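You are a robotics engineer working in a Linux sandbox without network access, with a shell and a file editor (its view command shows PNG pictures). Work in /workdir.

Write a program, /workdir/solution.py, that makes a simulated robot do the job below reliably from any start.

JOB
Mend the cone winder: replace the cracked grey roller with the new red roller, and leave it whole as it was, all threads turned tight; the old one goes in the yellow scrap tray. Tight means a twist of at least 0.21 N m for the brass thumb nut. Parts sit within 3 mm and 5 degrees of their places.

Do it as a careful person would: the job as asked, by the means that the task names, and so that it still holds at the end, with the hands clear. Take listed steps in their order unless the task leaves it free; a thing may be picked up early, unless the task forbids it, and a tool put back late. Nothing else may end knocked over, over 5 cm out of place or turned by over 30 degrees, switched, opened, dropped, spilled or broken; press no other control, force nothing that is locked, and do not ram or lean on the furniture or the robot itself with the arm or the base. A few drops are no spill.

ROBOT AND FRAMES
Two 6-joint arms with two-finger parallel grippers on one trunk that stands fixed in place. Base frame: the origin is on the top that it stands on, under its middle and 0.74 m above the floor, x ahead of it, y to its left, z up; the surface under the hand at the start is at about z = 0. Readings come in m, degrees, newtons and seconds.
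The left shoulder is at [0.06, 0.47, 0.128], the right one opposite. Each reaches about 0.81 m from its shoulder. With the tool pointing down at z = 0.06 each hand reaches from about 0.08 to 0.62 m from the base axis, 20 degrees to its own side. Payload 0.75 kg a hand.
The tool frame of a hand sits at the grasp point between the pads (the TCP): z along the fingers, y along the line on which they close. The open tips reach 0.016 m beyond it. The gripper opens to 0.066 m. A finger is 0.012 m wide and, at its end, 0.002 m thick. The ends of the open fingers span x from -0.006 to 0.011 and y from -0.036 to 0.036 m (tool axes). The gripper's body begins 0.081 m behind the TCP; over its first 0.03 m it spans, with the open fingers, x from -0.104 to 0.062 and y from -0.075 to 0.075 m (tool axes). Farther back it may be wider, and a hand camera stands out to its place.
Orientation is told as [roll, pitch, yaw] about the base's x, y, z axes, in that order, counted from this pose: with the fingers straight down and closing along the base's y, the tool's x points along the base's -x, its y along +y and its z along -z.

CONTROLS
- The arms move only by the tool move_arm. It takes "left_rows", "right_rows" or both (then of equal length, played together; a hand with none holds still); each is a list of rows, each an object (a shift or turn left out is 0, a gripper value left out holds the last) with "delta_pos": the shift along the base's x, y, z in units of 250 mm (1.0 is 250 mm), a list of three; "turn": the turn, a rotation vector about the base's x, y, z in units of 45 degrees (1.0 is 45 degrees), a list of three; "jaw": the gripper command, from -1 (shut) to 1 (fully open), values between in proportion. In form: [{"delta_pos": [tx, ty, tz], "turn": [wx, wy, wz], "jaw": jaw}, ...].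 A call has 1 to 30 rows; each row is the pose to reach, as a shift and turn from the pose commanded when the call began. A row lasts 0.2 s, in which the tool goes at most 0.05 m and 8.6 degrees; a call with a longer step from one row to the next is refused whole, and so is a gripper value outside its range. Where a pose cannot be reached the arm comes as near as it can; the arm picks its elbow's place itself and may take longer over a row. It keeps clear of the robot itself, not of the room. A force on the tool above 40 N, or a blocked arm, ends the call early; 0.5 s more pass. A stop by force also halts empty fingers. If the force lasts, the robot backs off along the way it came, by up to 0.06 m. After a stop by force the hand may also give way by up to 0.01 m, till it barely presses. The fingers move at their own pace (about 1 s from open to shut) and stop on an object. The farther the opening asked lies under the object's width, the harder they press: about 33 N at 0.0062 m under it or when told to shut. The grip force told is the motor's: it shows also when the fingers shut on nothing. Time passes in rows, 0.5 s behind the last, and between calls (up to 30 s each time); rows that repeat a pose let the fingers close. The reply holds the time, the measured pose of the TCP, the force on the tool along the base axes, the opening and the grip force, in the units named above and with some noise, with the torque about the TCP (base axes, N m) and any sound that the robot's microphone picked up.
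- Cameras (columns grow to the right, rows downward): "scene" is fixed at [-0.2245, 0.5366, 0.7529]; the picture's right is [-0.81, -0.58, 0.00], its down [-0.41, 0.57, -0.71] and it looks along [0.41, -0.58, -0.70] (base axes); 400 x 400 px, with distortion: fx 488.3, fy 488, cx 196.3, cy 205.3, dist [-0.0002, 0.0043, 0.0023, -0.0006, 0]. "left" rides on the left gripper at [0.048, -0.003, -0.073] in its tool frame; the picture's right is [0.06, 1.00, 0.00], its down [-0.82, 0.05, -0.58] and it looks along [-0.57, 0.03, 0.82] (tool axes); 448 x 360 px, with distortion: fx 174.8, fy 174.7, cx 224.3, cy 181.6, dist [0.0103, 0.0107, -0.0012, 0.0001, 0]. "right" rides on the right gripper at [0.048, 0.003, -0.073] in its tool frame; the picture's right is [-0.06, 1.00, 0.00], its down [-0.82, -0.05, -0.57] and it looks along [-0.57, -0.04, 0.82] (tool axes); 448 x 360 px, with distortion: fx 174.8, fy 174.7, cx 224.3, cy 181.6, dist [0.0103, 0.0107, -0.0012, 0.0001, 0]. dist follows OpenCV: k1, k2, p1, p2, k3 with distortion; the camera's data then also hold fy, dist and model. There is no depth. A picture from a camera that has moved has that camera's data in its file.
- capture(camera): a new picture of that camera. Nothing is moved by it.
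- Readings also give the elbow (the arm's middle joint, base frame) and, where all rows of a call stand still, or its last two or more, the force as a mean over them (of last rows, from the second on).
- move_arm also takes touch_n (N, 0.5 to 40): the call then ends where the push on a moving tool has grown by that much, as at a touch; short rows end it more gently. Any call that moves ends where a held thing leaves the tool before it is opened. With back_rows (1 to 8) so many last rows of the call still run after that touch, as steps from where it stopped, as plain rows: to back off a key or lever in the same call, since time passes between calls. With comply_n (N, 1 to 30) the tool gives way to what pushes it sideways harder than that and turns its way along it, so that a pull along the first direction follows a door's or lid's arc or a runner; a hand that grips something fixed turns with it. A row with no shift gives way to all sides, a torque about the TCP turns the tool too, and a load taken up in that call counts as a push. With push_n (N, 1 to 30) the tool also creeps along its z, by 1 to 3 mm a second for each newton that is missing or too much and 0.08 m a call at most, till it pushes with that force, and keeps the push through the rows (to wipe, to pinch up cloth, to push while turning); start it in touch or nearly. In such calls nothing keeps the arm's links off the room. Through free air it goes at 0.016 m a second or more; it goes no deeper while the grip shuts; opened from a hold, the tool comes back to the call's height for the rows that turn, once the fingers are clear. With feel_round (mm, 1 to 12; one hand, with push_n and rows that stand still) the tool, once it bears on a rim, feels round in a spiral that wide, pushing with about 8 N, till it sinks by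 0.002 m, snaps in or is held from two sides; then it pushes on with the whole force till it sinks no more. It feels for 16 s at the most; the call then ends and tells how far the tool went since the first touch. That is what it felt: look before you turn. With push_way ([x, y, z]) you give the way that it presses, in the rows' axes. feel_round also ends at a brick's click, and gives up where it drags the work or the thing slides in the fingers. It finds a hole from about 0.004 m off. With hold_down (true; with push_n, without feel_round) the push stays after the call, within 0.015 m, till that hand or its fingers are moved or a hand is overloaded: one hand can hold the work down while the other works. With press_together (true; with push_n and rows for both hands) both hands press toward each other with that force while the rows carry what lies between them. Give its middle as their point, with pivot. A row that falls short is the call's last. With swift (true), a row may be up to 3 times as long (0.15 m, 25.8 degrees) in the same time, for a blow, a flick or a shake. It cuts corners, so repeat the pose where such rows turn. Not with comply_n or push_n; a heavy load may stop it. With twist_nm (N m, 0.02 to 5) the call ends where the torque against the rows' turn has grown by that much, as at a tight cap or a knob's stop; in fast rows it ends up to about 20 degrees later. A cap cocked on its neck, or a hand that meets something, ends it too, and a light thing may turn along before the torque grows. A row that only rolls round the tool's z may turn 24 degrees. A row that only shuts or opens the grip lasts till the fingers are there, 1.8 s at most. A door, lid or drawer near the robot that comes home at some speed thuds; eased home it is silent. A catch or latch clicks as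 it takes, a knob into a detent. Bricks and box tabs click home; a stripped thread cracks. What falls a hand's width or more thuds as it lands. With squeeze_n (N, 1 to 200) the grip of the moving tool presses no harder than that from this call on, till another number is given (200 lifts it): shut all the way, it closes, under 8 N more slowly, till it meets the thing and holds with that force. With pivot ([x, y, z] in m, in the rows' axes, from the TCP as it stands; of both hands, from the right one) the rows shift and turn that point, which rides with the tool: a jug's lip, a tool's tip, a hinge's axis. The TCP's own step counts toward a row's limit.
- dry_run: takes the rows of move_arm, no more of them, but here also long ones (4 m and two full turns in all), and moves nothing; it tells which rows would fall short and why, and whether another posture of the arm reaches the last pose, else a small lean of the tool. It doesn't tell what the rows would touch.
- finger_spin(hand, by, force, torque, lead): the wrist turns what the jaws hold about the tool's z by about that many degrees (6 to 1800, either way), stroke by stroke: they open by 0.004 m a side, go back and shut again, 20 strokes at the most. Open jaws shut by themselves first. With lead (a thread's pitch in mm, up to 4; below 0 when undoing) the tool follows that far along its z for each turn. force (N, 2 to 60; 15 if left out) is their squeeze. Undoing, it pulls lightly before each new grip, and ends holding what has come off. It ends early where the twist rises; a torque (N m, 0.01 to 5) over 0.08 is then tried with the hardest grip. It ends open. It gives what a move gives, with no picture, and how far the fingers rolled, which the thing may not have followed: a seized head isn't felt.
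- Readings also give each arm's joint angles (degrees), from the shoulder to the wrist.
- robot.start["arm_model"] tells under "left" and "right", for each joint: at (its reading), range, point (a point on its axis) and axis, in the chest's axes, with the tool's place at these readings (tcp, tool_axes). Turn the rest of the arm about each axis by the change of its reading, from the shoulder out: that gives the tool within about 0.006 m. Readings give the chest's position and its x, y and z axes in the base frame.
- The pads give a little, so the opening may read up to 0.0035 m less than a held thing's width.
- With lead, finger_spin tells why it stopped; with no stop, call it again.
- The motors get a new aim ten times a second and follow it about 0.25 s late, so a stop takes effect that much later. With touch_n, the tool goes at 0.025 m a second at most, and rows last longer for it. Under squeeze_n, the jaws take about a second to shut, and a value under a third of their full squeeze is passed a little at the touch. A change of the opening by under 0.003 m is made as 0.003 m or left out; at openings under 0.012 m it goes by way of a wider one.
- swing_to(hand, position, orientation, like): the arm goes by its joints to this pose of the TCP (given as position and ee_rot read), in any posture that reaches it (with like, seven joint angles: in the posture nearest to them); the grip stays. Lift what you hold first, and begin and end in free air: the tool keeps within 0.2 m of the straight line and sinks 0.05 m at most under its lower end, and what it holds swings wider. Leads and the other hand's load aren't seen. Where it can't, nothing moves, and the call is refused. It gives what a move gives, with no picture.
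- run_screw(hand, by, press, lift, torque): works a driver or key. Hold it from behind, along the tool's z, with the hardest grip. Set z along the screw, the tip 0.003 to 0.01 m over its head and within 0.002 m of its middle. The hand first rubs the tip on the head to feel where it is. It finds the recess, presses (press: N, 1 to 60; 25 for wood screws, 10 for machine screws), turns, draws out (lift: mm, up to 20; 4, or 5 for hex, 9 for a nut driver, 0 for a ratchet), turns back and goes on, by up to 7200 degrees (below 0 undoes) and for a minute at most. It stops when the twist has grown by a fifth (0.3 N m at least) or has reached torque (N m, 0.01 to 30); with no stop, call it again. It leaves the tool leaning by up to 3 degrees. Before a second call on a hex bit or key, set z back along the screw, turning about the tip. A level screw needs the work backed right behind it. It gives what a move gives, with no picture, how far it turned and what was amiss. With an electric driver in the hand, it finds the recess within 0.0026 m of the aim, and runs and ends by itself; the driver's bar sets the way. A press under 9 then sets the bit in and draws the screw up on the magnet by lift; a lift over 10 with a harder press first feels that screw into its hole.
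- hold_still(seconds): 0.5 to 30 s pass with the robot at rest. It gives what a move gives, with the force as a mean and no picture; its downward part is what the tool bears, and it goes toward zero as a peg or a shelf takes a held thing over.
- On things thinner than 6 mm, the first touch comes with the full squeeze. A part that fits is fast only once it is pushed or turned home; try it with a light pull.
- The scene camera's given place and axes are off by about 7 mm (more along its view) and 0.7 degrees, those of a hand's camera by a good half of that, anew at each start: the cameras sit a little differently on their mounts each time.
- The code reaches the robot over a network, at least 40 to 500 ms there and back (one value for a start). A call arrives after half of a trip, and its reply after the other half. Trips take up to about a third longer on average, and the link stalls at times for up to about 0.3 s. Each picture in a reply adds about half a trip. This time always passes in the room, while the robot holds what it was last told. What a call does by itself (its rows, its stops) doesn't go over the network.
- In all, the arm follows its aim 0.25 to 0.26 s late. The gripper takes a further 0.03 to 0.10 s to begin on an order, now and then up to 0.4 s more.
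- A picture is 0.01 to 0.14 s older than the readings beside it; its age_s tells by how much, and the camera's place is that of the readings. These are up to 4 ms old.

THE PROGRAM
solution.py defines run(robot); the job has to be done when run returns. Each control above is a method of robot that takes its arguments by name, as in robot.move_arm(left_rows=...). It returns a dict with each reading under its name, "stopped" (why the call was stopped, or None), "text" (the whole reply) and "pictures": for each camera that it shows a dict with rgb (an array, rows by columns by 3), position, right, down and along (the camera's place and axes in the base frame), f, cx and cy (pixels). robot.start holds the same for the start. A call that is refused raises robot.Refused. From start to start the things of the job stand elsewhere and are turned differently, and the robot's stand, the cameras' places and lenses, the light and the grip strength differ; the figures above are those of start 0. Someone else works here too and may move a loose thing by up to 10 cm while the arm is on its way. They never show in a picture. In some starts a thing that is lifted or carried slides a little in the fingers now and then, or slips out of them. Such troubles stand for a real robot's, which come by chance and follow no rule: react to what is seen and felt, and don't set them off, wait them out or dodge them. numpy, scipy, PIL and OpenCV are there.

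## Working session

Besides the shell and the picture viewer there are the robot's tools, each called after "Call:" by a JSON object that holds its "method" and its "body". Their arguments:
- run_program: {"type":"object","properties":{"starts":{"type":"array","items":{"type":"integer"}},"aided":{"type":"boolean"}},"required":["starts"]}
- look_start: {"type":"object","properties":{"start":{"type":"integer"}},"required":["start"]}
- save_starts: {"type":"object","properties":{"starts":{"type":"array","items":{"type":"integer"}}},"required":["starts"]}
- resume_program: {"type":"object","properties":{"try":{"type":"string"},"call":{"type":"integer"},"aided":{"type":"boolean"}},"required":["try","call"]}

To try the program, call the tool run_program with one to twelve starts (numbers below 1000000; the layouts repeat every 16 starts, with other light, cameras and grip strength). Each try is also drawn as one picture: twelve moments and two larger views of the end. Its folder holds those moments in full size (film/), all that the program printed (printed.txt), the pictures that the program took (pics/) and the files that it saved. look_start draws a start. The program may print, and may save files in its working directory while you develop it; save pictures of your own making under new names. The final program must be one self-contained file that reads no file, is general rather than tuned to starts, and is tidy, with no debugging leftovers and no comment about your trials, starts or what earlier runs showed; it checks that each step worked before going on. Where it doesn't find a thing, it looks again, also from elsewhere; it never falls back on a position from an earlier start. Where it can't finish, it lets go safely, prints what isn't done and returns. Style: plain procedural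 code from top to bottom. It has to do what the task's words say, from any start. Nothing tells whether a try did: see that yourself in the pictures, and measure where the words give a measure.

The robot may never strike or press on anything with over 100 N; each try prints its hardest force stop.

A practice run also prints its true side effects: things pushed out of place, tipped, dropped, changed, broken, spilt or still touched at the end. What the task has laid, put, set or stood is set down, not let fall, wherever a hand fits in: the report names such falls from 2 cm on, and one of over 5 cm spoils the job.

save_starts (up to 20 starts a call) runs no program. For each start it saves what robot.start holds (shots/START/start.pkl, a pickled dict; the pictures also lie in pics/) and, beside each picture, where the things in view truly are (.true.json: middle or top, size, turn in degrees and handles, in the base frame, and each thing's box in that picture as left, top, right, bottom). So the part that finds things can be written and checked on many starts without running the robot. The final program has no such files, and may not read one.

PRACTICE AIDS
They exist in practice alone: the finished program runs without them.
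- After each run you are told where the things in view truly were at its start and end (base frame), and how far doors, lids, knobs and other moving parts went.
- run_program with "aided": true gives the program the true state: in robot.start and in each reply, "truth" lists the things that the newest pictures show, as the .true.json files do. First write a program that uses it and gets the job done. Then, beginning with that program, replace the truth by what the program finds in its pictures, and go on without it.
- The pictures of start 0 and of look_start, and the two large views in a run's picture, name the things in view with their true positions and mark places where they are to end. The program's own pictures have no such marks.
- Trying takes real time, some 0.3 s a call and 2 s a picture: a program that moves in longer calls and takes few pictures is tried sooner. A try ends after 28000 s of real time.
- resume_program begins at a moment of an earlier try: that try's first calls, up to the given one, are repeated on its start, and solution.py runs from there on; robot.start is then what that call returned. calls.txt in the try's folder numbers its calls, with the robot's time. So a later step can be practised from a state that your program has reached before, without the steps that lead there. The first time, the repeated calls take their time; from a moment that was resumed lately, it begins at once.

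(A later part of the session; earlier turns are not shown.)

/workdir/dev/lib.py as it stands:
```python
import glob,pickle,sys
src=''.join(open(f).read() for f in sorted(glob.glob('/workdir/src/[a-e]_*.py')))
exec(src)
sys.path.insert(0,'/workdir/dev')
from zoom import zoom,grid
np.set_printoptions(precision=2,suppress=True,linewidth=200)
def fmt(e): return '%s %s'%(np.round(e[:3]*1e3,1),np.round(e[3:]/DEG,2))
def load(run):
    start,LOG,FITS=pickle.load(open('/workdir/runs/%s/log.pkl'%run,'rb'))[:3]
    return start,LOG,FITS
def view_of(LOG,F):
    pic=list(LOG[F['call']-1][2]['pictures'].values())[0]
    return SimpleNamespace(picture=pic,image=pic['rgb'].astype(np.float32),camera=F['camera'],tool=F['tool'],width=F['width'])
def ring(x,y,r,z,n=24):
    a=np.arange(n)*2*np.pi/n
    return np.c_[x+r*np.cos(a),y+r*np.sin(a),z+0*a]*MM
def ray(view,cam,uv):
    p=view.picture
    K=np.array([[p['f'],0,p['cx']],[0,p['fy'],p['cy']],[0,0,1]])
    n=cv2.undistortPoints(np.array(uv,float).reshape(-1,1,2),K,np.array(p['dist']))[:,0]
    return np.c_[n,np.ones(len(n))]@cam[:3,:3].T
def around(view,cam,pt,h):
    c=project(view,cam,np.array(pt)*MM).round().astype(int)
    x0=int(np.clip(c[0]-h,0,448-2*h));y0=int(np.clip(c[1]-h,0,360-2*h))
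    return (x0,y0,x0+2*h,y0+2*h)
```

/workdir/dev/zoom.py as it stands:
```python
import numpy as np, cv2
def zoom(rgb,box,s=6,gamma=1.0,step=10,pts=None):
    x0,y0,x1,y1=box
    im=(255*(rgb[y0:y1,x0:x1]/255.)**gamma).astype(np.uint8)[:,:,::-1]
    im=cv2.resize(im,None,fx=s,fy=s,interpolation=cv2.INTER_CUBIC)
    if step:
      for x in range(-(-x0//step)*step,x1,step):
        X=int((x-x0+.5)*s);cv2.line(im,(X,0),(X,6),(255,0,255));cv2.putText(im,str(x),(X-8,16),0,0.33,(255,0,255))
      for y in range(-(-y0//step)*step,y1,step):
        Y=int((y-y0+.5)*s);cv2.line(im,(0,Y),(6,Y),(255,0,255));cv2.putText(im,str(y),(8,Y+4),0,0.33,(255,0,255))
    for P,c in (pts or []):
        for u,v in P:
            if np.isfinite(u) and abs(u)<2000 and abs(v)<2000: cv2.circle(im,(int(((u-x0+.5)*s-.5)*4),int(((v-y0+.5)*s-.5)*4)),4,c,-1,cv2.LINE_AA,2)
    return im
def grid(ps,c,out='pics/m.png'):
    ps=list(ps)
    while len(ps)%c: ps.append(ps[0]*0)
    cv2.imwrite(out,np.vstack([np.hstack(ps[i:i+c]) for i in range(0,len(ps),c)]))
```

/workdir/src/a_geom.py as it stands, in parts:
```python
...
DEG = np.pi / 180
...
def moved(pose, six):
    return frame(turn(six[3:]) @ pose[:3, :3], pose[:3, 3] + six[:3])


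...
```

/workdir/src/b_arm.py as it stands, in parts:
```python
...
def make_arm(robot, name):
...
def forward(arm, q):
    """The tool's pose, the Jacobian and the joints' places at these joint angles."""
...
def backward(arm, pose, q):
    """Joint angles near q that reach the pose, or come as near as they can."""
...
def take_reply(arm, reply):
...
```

```bash
cd /workdir && for r in 013_start8 013_start0; do grep -v 'stopped= None stops so far' runs/$r/printed.txt | cut -c1-260 | head -24; done; cat > /tmp/a.py <<'E'
exec(open('/workdir/dev/lib.py').read())
for run in ['013_start8','013_start0']:
    s,LOG,F=load(run)
    for i,(n,k,r) in enumerate(LOG[:330]):
        if n=='move_arm' and 'squeeze_n' in k:
            r2=LOG[i+1][2];r3=LOG[i+2][2]
            if 'right_position' in r2: print(i+1,r['right_position'],r['right_ee_rot'],r['right_gripper_width'],r['right_grasp_force'],'->',r2['right_ee_rot'],r2['right_gripper_width'],r2['right_grasp_force'],r2['right_ft_torque'][2],r2['stopped'],r3.get('right_gripper_width'))
    print()
E
python3 /tmp/a.py | cut -c1-200
```

```text
fingers [-7.9  7.   0.5] [-0.22  0.02  0.02] cal [-5.4  7.8  0.6] [-0.05 -0.16  0.11] [ 0.   -0.88  0.22 -0.72 -2.82  0.93  0.    0.04  0.03  0.41  0.26  0.  ] [179.15 -22.35] -92.96443878069272 [6.98 1.27 0.72 2.32 2.4  0.82 1.01 1.31 1.53]
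slid [ 0.4  0.3 -0.2] [-0.09 -0.16 -0.34] w 56.0 gf 0.0 F [1.6 5.5 6.1] T [-0.35  0.21  0.01]
7 [0.7 0.3 0.5] [-0.1   0.01  0.05] w 56.0 gf 0.1 F [ 1.8  3.6 -5.7] T [ 0.31 -0.2   0.  ]
up [ 0.6 -0.2 49. ] [-0.3  -0.09 -0.06] w 34.4 gf 19.0 F [ 0.1 -1.6 -9.7] T [0.39 0.   0.02]
down [-0.8 -0.3  0.9] [-0.01  0.06  0.14] w 34.4 gf 19.0 F [-2.2  0.8 14. ] T [-0.2   0.36  0.02]
lifted [-0.4 -0.   0.6] [ 0.37 -0.04  0.08] w 0.0 gf 18.9 F [-0.8 -3.2 -9.2] T [ 0.32 -0.23  0.02]
far nut down [-1.2 -0.3 -1.6] [-0.17 -0.26  0.09] w 0.0 gf 19.5 F [2.8 2.2 7.2] T [-0.13  0.32 -0.03]
far nut [([0.087, -0.003, 0.055], -91.0, 0), ([0.181, -0.005, 0.058], 3.0, 0)]
   [230 move_arm t=560.6] stopped= stopped in row 10 (right hand): the arm was blocked (hand on something outside); the commanded pose is now the measured one stops so far: 1 | stopped in row 10 (right hand): the arm was blocked (hand on something outside); th
   [236 move_arm t=572.9] stopped= stopped in row 9 (right hand): the held thing left the tool; the commanded pose is now the measured one stops so far: 1 | stopped in row 9 (right hand): the held thing left the tool; the commanded pose is now the measured one
   [244 move_arm t=590.6] stopped= stopped in row 7 (right hand): the held thing left the tool; the commanded pose is now the measured one stops so far: 1 | stopped in row 7 (right hand): the held thing left the tool; the commanded pose is now the measured one
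   [252 move_arm t=607.9] stopped= stopped in row 9 (right hand): the held thing left the tool; the commanded pose is now the measured one stops so far: 1 | stopped in row 9 (right hand): the held thing left the tool; the commanded pose is now the measured one
   [260 move_arm t=628.3] stopped= stopped in row 17 (right hand): the force on the tool passed its limit at 40 N (the readings are from after the stop); the commanded pose is now the measured one stops so far: 2, the hardest at 40 N | stopped in row 17 (right
   [270 move_arm t=658.1] stopped= stopped in row 13 (right hand): the arm was blocked (hand on something outside); the commanded pose is now the measured one stops so far: 3, the hardest at 40 N | stopped in row 13 (right hand): the arm was blocked (hand on s
   [271 move_arm t=660.9] stopped= stopped in row 11 (right hand): the arm was blocked (hand on something outside); the commanded pose is now the measured one stops so far: 4, the hardest at 40 N | stopped in row 11 (right hand): the arm was blocked (hand on s
   [272 move_arm t=662.7] stopped= stopped in row 6 (right hand): the arm was blocked (hand on something outside); the commanded pose is now the measured one stops so far: 5, the hardest at 40 N | stopped in row 6 (right hand): the arm was blocked (hand on som
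   [273 move_arm t=664.3] stopped= stopped in row 5 (right hand): the arm was blocked (hand on something outside); the commanded pose is now the measured one stops so far: 6, the hardest at 40 N | stopped in row 5 (right hand): the arm was blocked (hand on som
   [274 move_arm t=665.9] stopped= stopped in row 5 (right hand): the arm was blocked (hand on something outside); the commanded pose is now the measured one stops so far: 7, the hardest at 40 N | stopped in row 5 (right hand): the arm was blocked (hand on som
   [278 move_arm t=677.8] stopped= stopped in row 12 (right hand): the arm was blocked (hand on something outside); the commanded pose is now the measured one stops so far: 8, the hardest at 40 N | stopped in row 12 (right hand): the arm was blocked (hand on s
   [279 move_arm t=681.0] stopped= stopped in row 13 (right hand): the force on the tool passed its limit at 40 N (the readings are from after the stop); the commanded pose is now the measured one stops so far: 9, the hardest at 40 N | stopped in row 13 (right
   [280 move_arm t=685.6] stopped= stopped in row 21 (right hand): the arm was blocked (hand on something outside); the commanded pose is now the measured one stops so far: 10, the hardest at 40 N | stopped in row 21 (right hand): the arm was blocked (hand on 
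   [281 move_arm t=690.9] stopped= stopped in row 24 (right hand): the arm was blocked (hand on something outside); the commanded pose is now the measured one stops so far: 11, the hardest at 40 N | stopped in row 24 (right hand): the arm was blocked (hand on 
   [282 move_arm t=697.3] stopped= stopped in row 29 (right hand): the force on the tool passed its limit at 48 N (the readings are from after the stop); the commanded pose is now the measured one stops so far: 12, the hardest at 48 N | stopped in row 29 (righ
   [286 move_arm t=711.3] stopped= stopped in row 17 (right hand): the force on the tool passed its limit at 54 N (the readings are from after the stop); the commanded pose is now the measured one stops so far: 13, the hardest at 54 N | stopped in row 17 (righ
fingers [-3.6 -1.6  0.9] [-0.01  0.26  0.08] cal [-1.5 -1.6  0.9] [-0.2   0.18 -0.  ] [ 0.   -1.    0.7  -1.55 -0.58 -2.3   0.    0.03  0.04  0.18  0.2  -0.  ] [172.77   6.61] -79.93303071803625 [5.94 1.76 1.   1.41 2.98 0.97 1.03 1.17 1.74]
slid [-1.4 -1.2 -1.5] [-0.68  0.22  0.16] w 56.0 gf 0.1 F [1.5 4.  6.2] T [-0.37  0.13 -0.03]
7 [-0.4 -1.2  2.9] [-0.78  0.2   0.04] w 56.0 gf 0.1 F [-1.7 -4.4 -6.5] T [ 0.38  0.   -0.01]
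up [-1.1  2.3 51.6] [-0.17  0.07  0.11] w 33.6 gf 17.5 F [-0.7  0.8 -6.7] T [ 0.4  -0.03  0.01]
down [0.1 0.  2.5] [-0.14 -0.44  0.27] w 33.6 gf 17.9 F [ 3.7 -1.9 18.4] T [0.23 0.44 0.01]
lifted [-3.5 -0.8 -8.6] [-0.56  0.66  0.19] w 25.5 gf 16.7 F [ -4.8  -9.8 -20.7] T [-0.18  0.27  0.  ]
   [197 move_arm t=480.1] stopped= stopped in row 3 (right hand): the held thing left the tool; the commanded pose is now the measured one stopped in row 3 (right hand): the held thing left the tool; the commanded pose is now the measured one
far nut down [-1.6 -0.4 -3. ] [ 0.19 -0.71  0.  ] w 0.7 gf 0.1 F [ 0.9 -1.   7. ] T [-0.15  0.34  0.07]
far nut [([0.124, 0.001, 0.055], -78.0, 0), ([0.216, 0.02, 0.061], 168.0, 0)]
lifted [1.1 4.7 2.6] [ 0.53 -0.    0.  ] w 27.3 gf 12.8 F [ 1.9 10.4 -6. ] T [ 0.31  0.01 -0.02]
near nut down [-0.6  0.2 -0.5] [ 0.1   0.48 -0.28] w 27.3 gf 12.8 F [ 1.7 -1.7  8.2] T [0.13 0.37 0.  ]
near nut [([0.422, -0.556, 0.008], -84.0, 0), ([0.217, 0.019, 0.061], 169.0, 0)]
bar [-0.1 -0.2 -3.6] [-0.71 -0.04 -0.08] w 25.2 gf 23.1 F [ 0.6 -3.2  3.7] T [0.4  0.14 0.01]
bar [ 0.  -0.9 17.8] [-2.21  0.42 -0.17] w 25.2 gf 22.2 F [ -4.1 -11.6 -29.4] T [ 0.41  0.03 -0.06]
   [435 move_arm t=1007.6] stopped= stopped in row 7 (right hand): the held thing left the tool; the commanded pose is now the measured one stopped in row 7 (right hand): the held thing left the tool; the commanded pose is now the measured one
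bar [ 2.7  8.  76.8] [ 0.86 -0.08 -0.04] w 0.0 gf 0.1 F [1.4 2.1 0.7] T [-0.09 -0.06 -0.04]
bar down [-0.2  0.1 -1. ] [0.14 0.29 0.11] w 0.0 gf 0.1 F [ 2.4 -1.7  7.7] T [0.17 0.34 0.05]
   [445 move_arm t=1029.1] stopped= stopped in row 1 (right hand): the force on the tool passed its limit at 48 N (the readings are from after the stop); the commanded pose is now the measured one stops so far: 1, the hardest at 48 N | stopped in row 1 (right 
bar [([0.173, 0.004, 0.044], -78.0, 0)]
roller [ 0.1 -0.5  1.4] [ 0.3  -0.2  -0.13] w 14.3 gf 24.0 F [ 3.2 14.6  1. ] T [-0.48  0.04  0.01]
roller [-0.4  1.5 36.4] [-0.89  0.19 -0.03] w 14.3 gf 24.5 F [ -5.5 -15.8 -30.5] T [0.32 0.12 0.01]
   [503 move_arm t=1147.1] stopped= stopped in row 5 (right hand): the force on the tool passed its limit at 40 N (the readings are from after the stop); the commanded pose is now the measured one stops so far: 2, the hardest at 48 N | stopped in row 5 (right 
roller [ 0.4  2.5 74. ] [-4.39  1.13 -0.01] w 14.3 gf 24.7 F [  0.2   0.9 -20. ] T [-0.43  0.24 -0.01]
   [505 move_arm t=1149.4] stopped= stopped in row 4 (right hand): the force on the tool passed its limit at 40 N (the readings are from after the stop); the commanded pose is now the measured one stops so far: 3, the hardest at 48 N | stopped in row 4 (right 
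35 [0.1741, -0.03, 0.1167] [1.3, 3.2, 87.8] 0.0344 19.4 -> [1.4, 3.5, 87.8] 0.0344 19.3 -0.04 None 0.0344
63 [0.2232, -0.0258, 0.072] [-1.4, -0.4, -62.5] 0.0251 32.9 -> [-0.4, 3.4, 58.0] 0.0251 33.3 -0.08 None 0.0359
71 [0.2128, -0.0321, 0.0648] [-3.1, -1.1, -61.9] 0.0256 13.0 -> [3.1, 3.4, 58.3] 0.0256 13.0 -0.1 None 0.0355
79 [0.2299, -0.0323, 0.0683] [-3.0, -3.0, -63.4] 0.0 20.8 -> [-0.9, 3.8, 57.9] 0.0 20.6 0.01 None 0.0357
86 [0.2222, -0.0318, 0.0695] [-2.8, -1.7, -62.1] 0.0004 0.0 -> [0.2, 3.4, 57.6] 0.0004 0.0 -0.04 None 0.0359
92 [0.2209, -0.0321, 0.0677] [-2.5, -1.6, -62.1] 0.0 25.4 -> [-0.1, 3.3, 57.4] 0.0 25.4 -0.1 None 0.0355
98 [0.2206, -0.0316, 0.0669] [-2.9, -1.4, -62.5] 0.0 15.3 -> [0.0, 3.6, 57.8] 0.0 16.6 -0.06 None 0.0353
106 [0.2209, -0.0314, 0.071] [-3.1, -1.8, -62.3] 0.0 25.0 -> [-0.2, 3.5, 57.8] 0.0 25.4 -0.07 None 0.0359
113 [0.2212, -0.0309, 0.0686] [-2.6, -1.5, -62.2] 0.0 25.3 -> [0.0, 3.3, 57.5] 0.0 26.3 -0.08 None 0.0357
121 [0.2213, -0.0304, 0.0699] [-2.7, -1.3, -62.1] 0.0 25.4 -> [0.1, 3.4, 57.5] 0.0 25.5 -0.06 None 0.0357
127 [0.2211, -0.0321, 0.0714] [-3.1, -1.5, -62.3] 0.0 16.5 -> [-0.1, 3.2, 57.8] 0.0 15.5 -0.05 None 0.0359
133 [0.2201, -0.0326, 0.0681] [-3.5, -1.8, -62.0] 0.0 25.8 -> [-0.3, 3.4, 57.5] 0.0 25.5 -0.07 None 0.0353
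141 [0.2225, -0.0312, 0.0721] [-2.4, -1.4, -62.2] 0.0 25.6 -> [-0.1, 2.9, 58.0] 0.0 24.9 -0.01 None 0.0359
146 [0.2195, -0.0322, 0.0691] [-2.9, -1.7, -62.2] 0.0004 0.0 -> [0.2, 3.7, 57.7] 0.0004 0.1 -0.06 None 0.0359
153 [0.2211, -0.0318, 0.0731] [-3.4, -1.9, -62.3] 0.0 12.8 -> [-0.3, 3.9, 57.5] 0.0 12.6 -0.13 None 0.0359
158 [0.2202, -0.0299, 0.0712] [-3.0, -1.9, -62.2] 0.0 25.9 -> [-0.4, 4.4, 57.7] 0.0 25.7 -0.03 None 0.0355
166 [0.2217, -0.0324, 0.0744] [-3.3, -2.0, -62.1] 0.0006 0.1 -> [0.1, 3.7, 57.5] 0.0006 0.0 -0.04 None 0.0355
174 [0.2225, -0.0321, 0.0746] [-3.8, -2.8, -62.1] 0.0 20.4 -> [-0.5, 4.3, 57.5] 0.0 20.9 -0.02 None 0.0359
182 [0.2215, -0.0309, 0.0768] [-2.4, -1.6, -62.1] 0.0 25.8 -> [0.2, 3.5, 57.8] 0.0 25.6 0.01 None 0.0359
189 [0.2201, -0.0324, 0.0721] [-3.5, -2.0, -62.0] 0.0004 0.1 -> [-0.2, 3.3, 57.4] 0.0004 0.0 -0.03 None 0.0359
196 [0.2212, -0.0316, 0.0737] [-2.4, -1.5, -62.4] 0.0 18.9 -> [-2.6, 1.4, -2.4] 0.0 18.9 -0.01 None None
235 [0.1484, -0.0326, 0.0658] [-1.9, -3.3, -69.9] 0.0023 32.9 -> [-6.5, 0.0, -12.2] 0.0 20.0 0.05 stopped in row 9 (right hand): the held thing left the tool; the commanded pose is now the measured on
243 [0.1491, -0.0301, 0.0718] [-0.8, -2.0, -64.8] 0.0015 16.6 -> [-2.7, 0.3, -19.1] 0.0 25.5 0.01 stopped in row 7 (right hand): the held thing left the tool; the commanded pose is now the measured on
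251 [0.1492, -0.0315, 0.0698] [-0.5, -2.1, -64.0] 0.0017 16.9 -> [-3.6, -0.5, -3.8] 0.0 25.6 0.06 stopped in row 9 (right hand): the held thing left the tool; the commanded pose is now the measured on
259 [0.1294, -0.0332, 0.0692] [-2.5, -2.3, -60.8] 0.031 13.6 -> [0.8, 4.9, 51.9] 0.0 0.1 0.06 stopped in row 17 (right hand): the force on the tool passed its limit at 40 N (the readings are from afte
267 [0.1519, -0.0323, 0.066] [-2.6, -4.0, -64.0] 0.0 21.7 -> [-2.0, 2.2, 49.1] 0.0 21.5 -1.11 None 0.0338
275 [0.1499, -0.0508, 0.0637] [-6.6, -2.7, 1.9] 0.0004 0.2 -> [-0.5, 2.3, 54.8] 0.0 0.1 -0.22 None 0.0325
283 [0.1804, -0.0525, 0.0757] [1.5, -5.1, -60.2] 0.0 25.1 -> [0.6, 0.7, 56.3] 0.0 25.1 0.14 None 0.0357
291 [0.1711, -0.0494, 0.0848] [1.9, -2.3, -62.9] 0.0 18.3 -> [1.1, -1.5, 55.7] 0.0 19.2 0.1 None 0.0363
297 [0.1242, -0.0278, 0.0677] [-2.2, -1.1, -63.1] 0.0 26.5 -> [0.2, 3.2, 56.1] 0.0 25.7 -0.15 None 0.0348
305 [0.1219, -0.0285, 0.0683] [-2.9, -2.0, -29.3] 0.0 25.1 -> [0.0, 4.8, 56.5] 0.0 25.2 -0.05 None 0.0359
313 [0.1368, -0.0386, 0.0798] [-3.5, -4.8, -67.0] 0.0 0.0 -> [-3.1, 2.9, 37.8] 0.0 0.1 0.01 stopped in row 17 (right hand): the force on the tool passed its limit at 40 N (the readings are from after 
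321 [0.1315, -0.0279, 0.0735] [-2.4, -2.5, -62.7] 0.0 25.7 -> [-3.9, 4.5, 52.0] 0.0 25.9 -0.68 None 0.0355
329 [0.1234, -0.0281, 0.0743] [-2.7, -1.6, -62.8] 0.0006 0.0 -> [-0.8, 3.4, 56.6] 0.0006 0.1 -0.06 None 0.0348

35 [0.1683, 0.0083, 0.1197] [1.7, 0.7, 97.6] 0.0336 17.8 -> [1.8, 0.7, 97.5] 0.0336 17.1 0.06 None 0.0336
62 [0.2137, 0.0185, 0.0673] [-1.5, 1.2, -52.2] 0.0255 33.1 -> [1.3, 0.9, 67.0] 0.0255 33.4 -0.12 None 0.0357
67 [0.2138, 0.018, 0.0694] [-1.2, 1.4, -52.9] 0.0273 13.0 -> [1.7, 0.2, 67.1] 0.0273 12.8 -0.09 None 0.0364
75 [0.2129, 0.0188, 0.0683] [-0.7, 1.6, -52.6] 0.0255 13.1 -> [2.3, 1.0, 67.5] 0.0255 12.4 -0.06 None 0.0364
80 [0.2137, 0.0183, 0.0691] [-1.7, 0.9, -52.7] 0.0269 12.7 -> [1.3, 0.6, 67.3] 0.0255 15.3 -0.07 None 0.0364
86 [0.2128, 0.0191, 0.0688] [-1.4, 1.0, -52.7] 0.0273 12.7 -> [1.5, 1.2, 67.2] 0.0273 12.9 -0.01 None 0.0364
93 [0.2136, 0.018, 0.0706] [-1.1, 1.1, -52.2] 0.0259 12.3 -> [1.4, 0.4, 66.9] 0.0255 15.7 -0.04 None 0.0364
98 [0.2136, 0.0179, 0.069] [-1.0, 1.3, -52.6] 0.0269 15.5 -> [1.7, 0.5, 67.3] 0.0266 14.8 -0.07 None 0.0367
106 [0.2142, 0.0175, 0.0721] [-2.0, 0.4, -52.5] 0.0273 12.9 -> [1.5, 1.2, 67.0] 0.0269 15.9 -0.03 None 0.036
114 [0.2139, 0.0179, 0.0732] [-1.3, 0.9, -52.5] 0.0255 12.5 -> [1.8, 0.9, 66.8] 0.0255 12.9 -0.11 None 0.0364
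122 [0.214, 0.0181, 0.0669] [-2.2, 0.6, -52.7] 0.0273 12.4 -> [1.2, 1.0, 67.7] 0.0269 15.2 -0.03 None 0.036
130 [0.2143, 0.0167, 0.0846] [-1.1, 0.8, -52.4] 0.0003 0.1 -> [2.3, 0.6, 67.4] 0.0003 0.1 -0.06 None 0.0364
136 [0.2184, 0.0173, 0.0698] [-1.4, 0.6, -53.0] 0.0255 12.7 -> [0.6, -0.4, 67.4] 0.0255 12.3 -0.01 None 0.0364
141 [0.2137, 0.0177, 0.0744] [-1.3, 1.2, -52.7] 0.0273 12.5 -> [1.6, -0.2, 67.5] 0.0273 12.4 0.0 None 0.036
147 [0.2134, 0.018, 0.0701] [-0.6, 1.7, -52.7] 0.0269 13.4 -> [2.0, -0.5, 67.2] 0.0269 12.6 -0.09 None 0.036
151 [0.2134, 0.0181, 0.0716] [-0.6, 1.7, -52.5] 0.0255 12.2 -> [2.0, -0.4, 67.5] 0.0255 15.4 -0.05 None 0.0364
159 [0.2134, 0.018, 0.0685] [-1.3, 1.2, -52.6] 0.0273 12.6 -> [1.6, -0.3, 67.1] 0.0273 12.9 -0.11 None 0.0364
166 [0.2165, 0.0172, 0.0738] [0.1, 1.8, -52.4] 0.0266 12.4 -> [1.9, -1.3, 67.4] 0.0255 13.7 -0.06 None 0.0364
174 [0.2094, 0.0156, 0.0722] [-1.5, 1.3, -52.3] 0.0255 12.2 -> [3.4, 0.9, 67.5] 0.0255 12.2 -0.06 None 0.036
182 [0.2096, 0.0177, 0.0733] [-2.0, 1.0, -52.2] 0.0259 12.8 -> [3.0, 0.6, 67.4] 0.0255 15.0 -0.07 None 0.0367
190 [0.2143, 0.0181, 0.0733] [-1.3, 1.1, -52.5] 0.0255 15.8 -> [0.0, 1.1, 7.2] 0.0255 16.1 -0.14 None None
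230 [0.1245, -0.0007, 0.0679] [-2.2, -0.2, -53.5] 0.0255 32.8 -> [2.0, 1.4, 67.2] 0.0252 33.3 -0.01 None 0.0357
237 [0.1251, -0.0016, 0.0647] [-2.6, -0.5, -52.7] 0.0255 13.2 -> [0.5, 1.2, 67.2] 0.0255 16.8 0.0 None 0.036
245 [0.1227, 0.0003, 0.07] [-2.8, -0.2, -52.7] 0.0276 12.8 -> [1.9, 3.0, 67.3] 0.0269 15.4 -0.04 None 0.036
253 [0.1229, 0.0003, 0.0675] [-2.1, 0.1, -52.3] 0.0255 12.8 -> [1.0, 1.9, 67.3] 0.0255 12.5 -0.06 None 0.0364
259 [0.1231, -0.0003, 0.069] [-1.8, 0.3, -52.5] 0.0273 12.9 -> [1.3, 0.8, 67.2] 0.0262 13.7 0.01 None 0.036
265 [0.1228, 0.0003, 0.0706] [-1.6, 0.9, -52.3] 0.0273 12.6 -> [1.1, 1.1, 67.1] 0.0273 16.0 0.01 None 0.036
272 [0.1231, -0.0006, 0.0717] [-1.3, 0.9, -52.7] 0.0255 12.4 -> [1.6, 1.0, 67.6] 0.0252 16.1 0.01 None 0.0364
279 [0.123, -0.0002, 0.0684] [-1.3, 0.8, -52.4] 0.0273 13.1 -> [1.8, 1.4, 67.1] 0.0273 13.0 -0.01 None 0.0364
287 [0.1223, 0.0006, 0.0739] [-1.9, 0.6, -52.6] 0.0255 16.2 -> [1.3, 1.7, 67.5] 0.0255 16.1 -0.05 None 0.0364
294 [0.1233, -0.0006, 0.0692] [-1.5, 0.5, -52.1] 0.0273 13.0 -> [1.4, 1.0, 67.4] 0.0269 15.7 -0.04 None 0.036
300 [0.1232, -0.0004, 0.0713] [-1.5, 0.5, -52.6] 0.0266 12.7 -> [1.2, 1.3, 67.2] 0.0255 13.3 -0.09 None 0.0364
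308 [0.1226, 0.0007, 0.0702] [-0.3, 1.8, -52.0] 0.0269 12.9 -> [2.1, 0.4, 67.0] 0.0262 15.7 -0.12 None 0.0364
316 [0.1228, -0.0003, 0.0739] [-2.0, 0.3, -52.4] 0.0269 12.6 -> [1.8, 2.9, 67.6] 0.0255 12.1 -0.04 None 0.0364
324 [0.1223, 0.0005, 0.0732] [-2.5, 0.1, -52.3] 0.0266 12.7 -> [1.1, 2.6, 67.6] 0.0255 12.4 -0.04 None 0.0364
```

```bash
cd /workdir && cat > dev/calls.py <<'E'
exec(open('/workdir/dev/lib.py').read())
run,a0,a1=sys.argv[1],int(sys.argv[2]),int(sys.argv[3])
name=sys.argv[4] if len(sys.argv)>4 else 'right'
s,LOG,F=load(run)
a=make_arm(SimpleNamespace(start=s),name)
for i,(n,k,r) in enumerate(LOG[:a1]):
    if n=='move_arm' and name+'_rows' in k and isinstance(r,dict):
        q0=a.q;take_reply(a,r)
        row=k[name+'_rows'][-1]
        if i+1>=a0:
            step=np.r_[np.array(row.get('delta_pos',[0,0,0]))*.25,np.array(row.get('turn',[0,0,0]))*45*DEG]
            dq=(backward(a,moved(forward(a,q0)[0],step),a.q)-q0)/DEG
            print(i+1,len(k[name+'_rows']),'cmd',dq,'dq',(a.q-q0)/DEG,'p',np.round(np.array(r[name+'_position'])*1e3,1),r[name+'_ee_rot'],'F',r[name+'_contact_force'],r[name+'_gripper_width'],{x:y for x,y in k.items() if 'rows' not in x} or '',(r['stopped'] or '')[:60])
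    elif i+1>=a0: print(i+1,n)
E
python3 dev/calls.py 013_start8 54 82; python3 dev/calls.py 013_start0 120 137
```

```text
54 6 cmd [-0.    0.37  0.77  0.17 -0.91  0.16] dq [-0.16  0.49  0.54  0.37 -0.82  0.03] p [221.5 -31.2  88. ] [-2.6, 1.8, -2.4] F [2.5, 4.6, 6.7] 0.0393  
55 7 cmd [ 0.16  0.53  0.73 -0.2  -0.93 -0.06] dq [ 0.13  0.42  1.13 -0.11 -1.17  0.23] p [220.2 -32.7  78.9] [-3.0, 1.8, -2.5] F [3.3, 6.0, 6.6] 0.0393  
56 7 cmd [ 0.02  0.4   0.95 -0.09 -1.47 -0.24] dq [-0.04  0.65  0.76 -0.14 -1.34 -0.21] p [221.  -32.8  69.7] [-3.1, 1.7, -2.3] F [0.1, -1.0, 4.7] 0.0393  
57 5 cmd [ 0.06  0.47  0.4   0.08 -0.74 -0.03] dq [-0.02  0.42  0.43  0.07 -1.04 -0.05] p [221.3 -31.9  64. ] [-2.9, 1.7, -2.3] F [1.3, 4.4, 4.9] 0.0393  
58 10 cmd [-0.17 -0.22  0.36  0.53 -0.45 59.77] dq [-0.46  0.09  0.72 -0.47  1.36 58.05] p [223.2 -41.8  60.3] [-4.4, -3.3, -60.5] F [3.5, -2.5, 9.5] 0.0399  
59 13 cmd [ 0.53 -2.23 -0.58  0.51 -1.28  1.93] dq [ 0.01 -0.15  0.02  0.1  -0.73  1.84] p [223.8 -39.2  61.2] [-3.7, -2.8, -62.4] F [-1.3, -23.0, -3.4] 0.0393  
60 8 cmd [ 0.54 -0.43 -0.45  0.37 -0.79  0.11] dq [ 0.45 -0.21 -0.12  0.08 -1.45  0.67] p [222.2 -32.3  63.1] [-2.4, -1.6, -62.7] F [3.3, -14.3, -5.7] 0.0397  
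61 3 cmd [ 0.09 -0.    0.    0.25  0.03 -0.53] dq [ 0.66 -0.2  -0.67  1.16 -1.09  0.75] p [216.1 -22.1  67.9] [-1.7, 0.5, -63.2] F [1.8, -3.4, -8.4] 0.0388  
62 9 cmd [-0.55  0.02  0.03 -0.95  2.12 -1.21] dq [-0.04 -0.11 -0.5  -0.74  1.52 -0.97] p [217.8 -25.5  71.3] [-1.9, -0.6, -62.0] F [3.3, 5.3, -8.0] 0.0391  
63 1 cmd [ 0. -0.  0.  0. -0. -0.] dq [-0.55 -0.09 -0.01 -0.19 -0.41  0.  ] p [223.2 -25.8  72. ] [-1.4, -0.4, -62.5] F [9.5, 15.0, -2.5] 0.0251 {'squeeze_n': 200} 
64 18 cmd [   0.92   -1.87    3.11   -1.7    -2.22 -119.  ] dq [   0.93    0.03   -0.41   -0.34    2.55 -119.48] p [214.8 -30.   74.1] [-0.4, 3.4, 58.0] F [1.0, -2.7, -6.4] 0.0251  
65 1 cmd [-0. -0.  0.  0. -0. -0.] dq [ 0.01 -0.03  0.03 -0.01  0.   -0.09] p [214.7 -30.1  74.2] [-0.4, 3.4, 58.1] F [-1.8, -3.6, -1.9] 0.0359  
66 18 cmd [ -1.77  -2.11   3.47   2.47  -4.68 117.92] dq [ -0.64  -0.2    0.36   0.75  -0.17 118.51] p [216.8 -32.   74.1] [-3.3, -1.5, -61.2] F [4.9, 18.9, -0.6] 0.0363  
67 15 cmd [-0.31  2.02  0.72 -0.32 -1.33  0.73] dq [-0.08  0.03  0.61 -0.01 -0.73  0.91] p [217.2 -32.8  70.8] [-3.2, -1.5, -62.2] F [-1.6, 0.2, 5.2] 0.0365  
68 5 cmd [-0.22  0.17  0.29 -0.35 -1.03 -0.2 ] dq [ 0.07  0.02  0.57 -0.04 -1.09  0.05] p [217.1 -31.9  67.7] [-2.8, -1.2, -62.2] F [-5.0, 0.3, 8.0] 0.037  
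69 4 cmd [-0.28 -0.   -0.   -0.31 -0.41 -0.22] dq [ 0.   -0.01  0.08  0.   -0.2  -0.11] p [217.2 -31.6  67.4] [-2.7, -1.1, -62.1] F [-7.5, -2.3, 7.2] 0.0372  
70 4 cmd [-0.28 -0.   -0.   -0.31 -0.25 -0.11] dq [-0.02  0.05  0.19  0.08 -0.45 -0.26] p [217.3 -31.1  66. ] [-2.6, -0.9, -61.9] F [-8.1, 0.3, 8.9] 0.0376  
71 1 cmd [ 0. -0.  0. -0. -0.  0.] dq [ 0.39 -0.05  0.34  0.21  0.2   0.33] p [212.8 -32.1  64.8] [-3.1, -1.1, -61.9] F [-13.3, -10.7, 8.0] 0.0256 {'squeeze_n': 15} 
72 17 cmd [  -0.29   -0.87    1.42   -1.5    -2.85 -119.67] dq [  -1.23    0.06   -0.1     2.5    -0.12 -122.16] p [214.8 -31.5  65.1] [3.1, 3.4, 58.3] F [-24.7, -27.5, 3.7] 0.0256  
73 1 cmd [-0. -0.  0. -0. -0. -0.] dq [ 0.07 -0.07  0.07  0.02  0.11 -0.03] p [214.  -31.9  65.4] [3.1, 3.5, 58.4] F [-3.0, -6.7, -2.1] 0.0355  
74 18 cmd [  0.16  -1.05   1.73  -2.22  -3.02 121.39] dq [ -2.81   2.6   -3.93  -4.84   3.03 119.89] p [252.8 -40.2  63.1] [-3.0, -3.7, -62.8] F [-2.6, -20.6, 0.8] 0.0355  
75 29 cmd [ 3.29 -2.2   2.83  1.84 -2.2   1.98] dq [ 0.   -0.8   1.31 -0.11 -2.13  1.8 ] p [253.7 -38.9  63. ] [-1.6, -2.8, -64.6] F [29.5, 7.0, 7.3] 0.0334  
76 24 cmd [ 3.32 -0.31 -0.9   1.87  2.35  0.23] dq [ 6.66 -0.18 -0.32  4.14  1.85  1.58] p [187.7 -19.6  66.6] [-5.2, -0.9, -60.7] F [0.4, -10.1, -3.6] 0.0359  
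77 25 cmd [-3.35 -0.    0.02 -2.41  0.24 -1.13] dq [-1.95  0.06 -0.34 -0.73  0.84 -1.99] p [204.8 -26.2  67.8] [-5.2, -1.6, -60.4] F [-3.9, 5.5, 3.9] 0.037  
78 13 cmd [-1.43 -0.01  0.   -1.57 -0.12  0.77] dq [-1.94 -0.02 -0.03 -2.47 -0.47  1.24] p [228.2 -32.7  67.8] [-3.2, -3.1, -62.9] F [-5.1, -12.4, -4.2] 0.0355  
79 1 cmd [-0. -0.  0.  0. -0. -0.] dq [-0.16  0.01 -0.13 -0.04 -0.09  0.34] p [229.9 -32.3  68.3] [-3.0, -3.0, -63.4] F [-3.1, -7.3, -3.6] 0.0 {'squeeze_n': 15} 
80 18 cmd [   1.62   -2.56    4.2    -1.3    -4.76 -119.32] dq [   0.73   -0.12    1.2     0.06   -1.34 -120.7 ] p [223.7 -31.4  63.3] [-0.9, 3.8, 57.9] F [4.0, 12.8, -1.9] 0.0  
81 1 cmd [-0. -0.  0.  0.  0.  0.] dq [-0.22  0.05 -0.12 -0.13  0.5  -0.1 ] p [225.4 -33.3  63.6] [-1.1, 4.2, 57.8] F [-2.4, -10.2, -1.6] 0.0357  
82 18 cmd [ -0.83  -2.69   4.47   3.63  -6.07 118.12] dq [  0.49  -0.35   0.68   1.26  -1.29 120.19] p [218.1 -29.2  63. ] [-3.2, -1.6, -62.2] F [3.9, 9.1, -3.3] 0.0359  
120 3 cmd [-0.09 -0.    0.    0.06  0.29 -0.36] dq [-0.15 -0.03  0.41  0.29  0.4  -0.31] p [213.6  16.4  67.9] [-2.5, 0.4, -52.7] F [-4.9, -12.8, -0.4] 0.0364  
121 3 cmd [ 0.16 -0.   -0.01 -0.23 -0.74 -0.04] dq [ 0.03  0.11 -0.06 -0.09 -0.72  0.03] p [214.5  18.9  67.1] [-1.9, 0.7, -52.7] F [-1.0, -3.1, 2.4] 0.0364  
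122 1 cmd [-0. -0. -0.  0.  0. -0.] dq [-0.01  0.04 -0.03  0.09  0.29 -0.02] p [214.   18.1  66.9] [-2.2, 0.6, -52.7] F [-2.2, -5.2, 3.0] 0.0273 {'squeeze_n': 15} 
123 18 cmd [   0.58   -1.72    3.     -1.69   -3.76 -119.16] dq [   0.19   -0.09    0.58   -0.51   -0.99 -120.09] p [214.2  19.   64.7] [1.2, 1.0, 67.7] F [1.0, 4.8, 5.6] 0.0269  
124 1 cmd [-0. -0. -0. -0.  0. -0.] dq [-0.01  0.    0.01 -0.01 -0.11 -0.01] p [214.4  19.3  64.6] [1.2, 0.9, 67.7] F [1.7, 5.0, 3.8] 0.036  
125 18 cmd [ -0.73  -1.78   3.18   1.86  -3.57 119.14] dq [ -1.09   0.04   0.81  -0.29   0.87 118.39] p [222.4   9.2  60.3] [-2.7, -0.6, -51.7] F [0.5, -15.5, 2.2] 0.036  
126 16 cmd [ 0.93 -2.46 -0.42  0.65 -0.7   1.61] dq [ 0.07 -0.23 -0.01 -0.13 -0.62  1.79] p [223.   11.6  62.3] [-1.9, -0.3, -53.4] F [5.0, -15.0, -7.3] 0.0353  
127 10 cmd [ 0.88 -0.54 -0.69  0.71  0.39 -0.23] dq [ 1.9  -1.16 -1.32  1.75 -1.22  1.41] p [204.7  29.6  79.6] [0.1, 3.2, -53.3] F [2.9, 1.3, -6.4] 0.0367  
128 12 cmd [-1.01  0.02  0.03 -1.1   2.24 -1.48] dq [-0.43 -0.33 -0.22 -0.2   1.87 -1.65] p [207.4  23.3  83.5] [-0.8, 2.3, -52.0] F [3.9, 12.9, -3.5] 0.0371  
129 7 cmd [-0.61  0.    0.01 -0.85  0.77  0.22] dq [-0.58 -0.1   0.05 -0.84  1.34  0.01] p [213.6  16.3  84.1] [-1.4, 0.9, -52.4] F [-2.1, -6.2, -7.8] 0.0371  
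130 1 cmd [-0. -0. -0.  0.  0. -0.] dq [ 0.04 -0.04 -0.03 -0.26 -0.12  0.09] p [214.3  16.7  84.6] [-1.1, 0.8, -52.4] F [3.7, 12.3, -1.4] 0.0003 {'squeeze_n': 15} 
131 18 cmd [   0.49   -1.71    2.97   -1.14   -3.9  -119.33] dq [  -0.42   -0.06   -1.85    1.03    1.96 -120.32] p [214.8  18.2  94.8] [2.3, 0.6, 67.4] F [-5.2, -13.4, -4.2] 0.0003  
132 1 cmd [ 0. -0.  0. -0. -0.  0.] dq [-0.04 -0.03  0.04  0.09 -0.11 -0.16] p [214.9  18.4  94.9] [2.4, 0.5, 67.5] F [-3.6, -9.5, -1.2] 0.0364  
133 17 cmd [ -0.06  -1.68   2.94   0.35  -3.35 119.75] dq [  0.32   0.09  -0.1   -0.96  -0.04 120.05] p [215.6  18.5  94.5] [-1.1, 1.0, -52.1] F [-2.2, -4.2, -0.1] 0.0364  
134 22 cmd [ 0.07  2.11  2.35  0.1  -3.43  0.42] dq [ 0.03  1.16  2.23  0.05 -3.19  0.53] p [215.3  18.8  72.6] [-1.3, 0.9, -52.7] F [2.1, 5.2, 6.6] 0.0364  
135 3 cmd [ 0.05 -0.    0.01  0.04  0.41 -0.2 ] dq [0.13 0.15 0.2  0.01 0.02 0.03] p [213.8  18.1  70.3] [-1.6, 0.7, -52.6] F [-0.9, -6.6, 0.7] 0.0364  
136 1 cmd [ 0. -0.  0.  0. -0. -0.] dq [-0.44  0.08 -0.05 -0.2  -0.14  0.  ] p [218.4  17.3  69.8] [-1.4, 0.6, -53.0] F [1.8, -0.5, 2.9] 0.0255 {'squeeze_n': 15} 
137 18 cmd [   0.7    -0.99    1.73   -0.48   -1.95 -119.73] dq [   0.91   -0.01    0.     -0.77   -1.19 -119.32] p [214.3  23.1  69.8] [0.6, -0.4, 67.4] F [9.8, 24.5, 6.2] 0.0255  
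```

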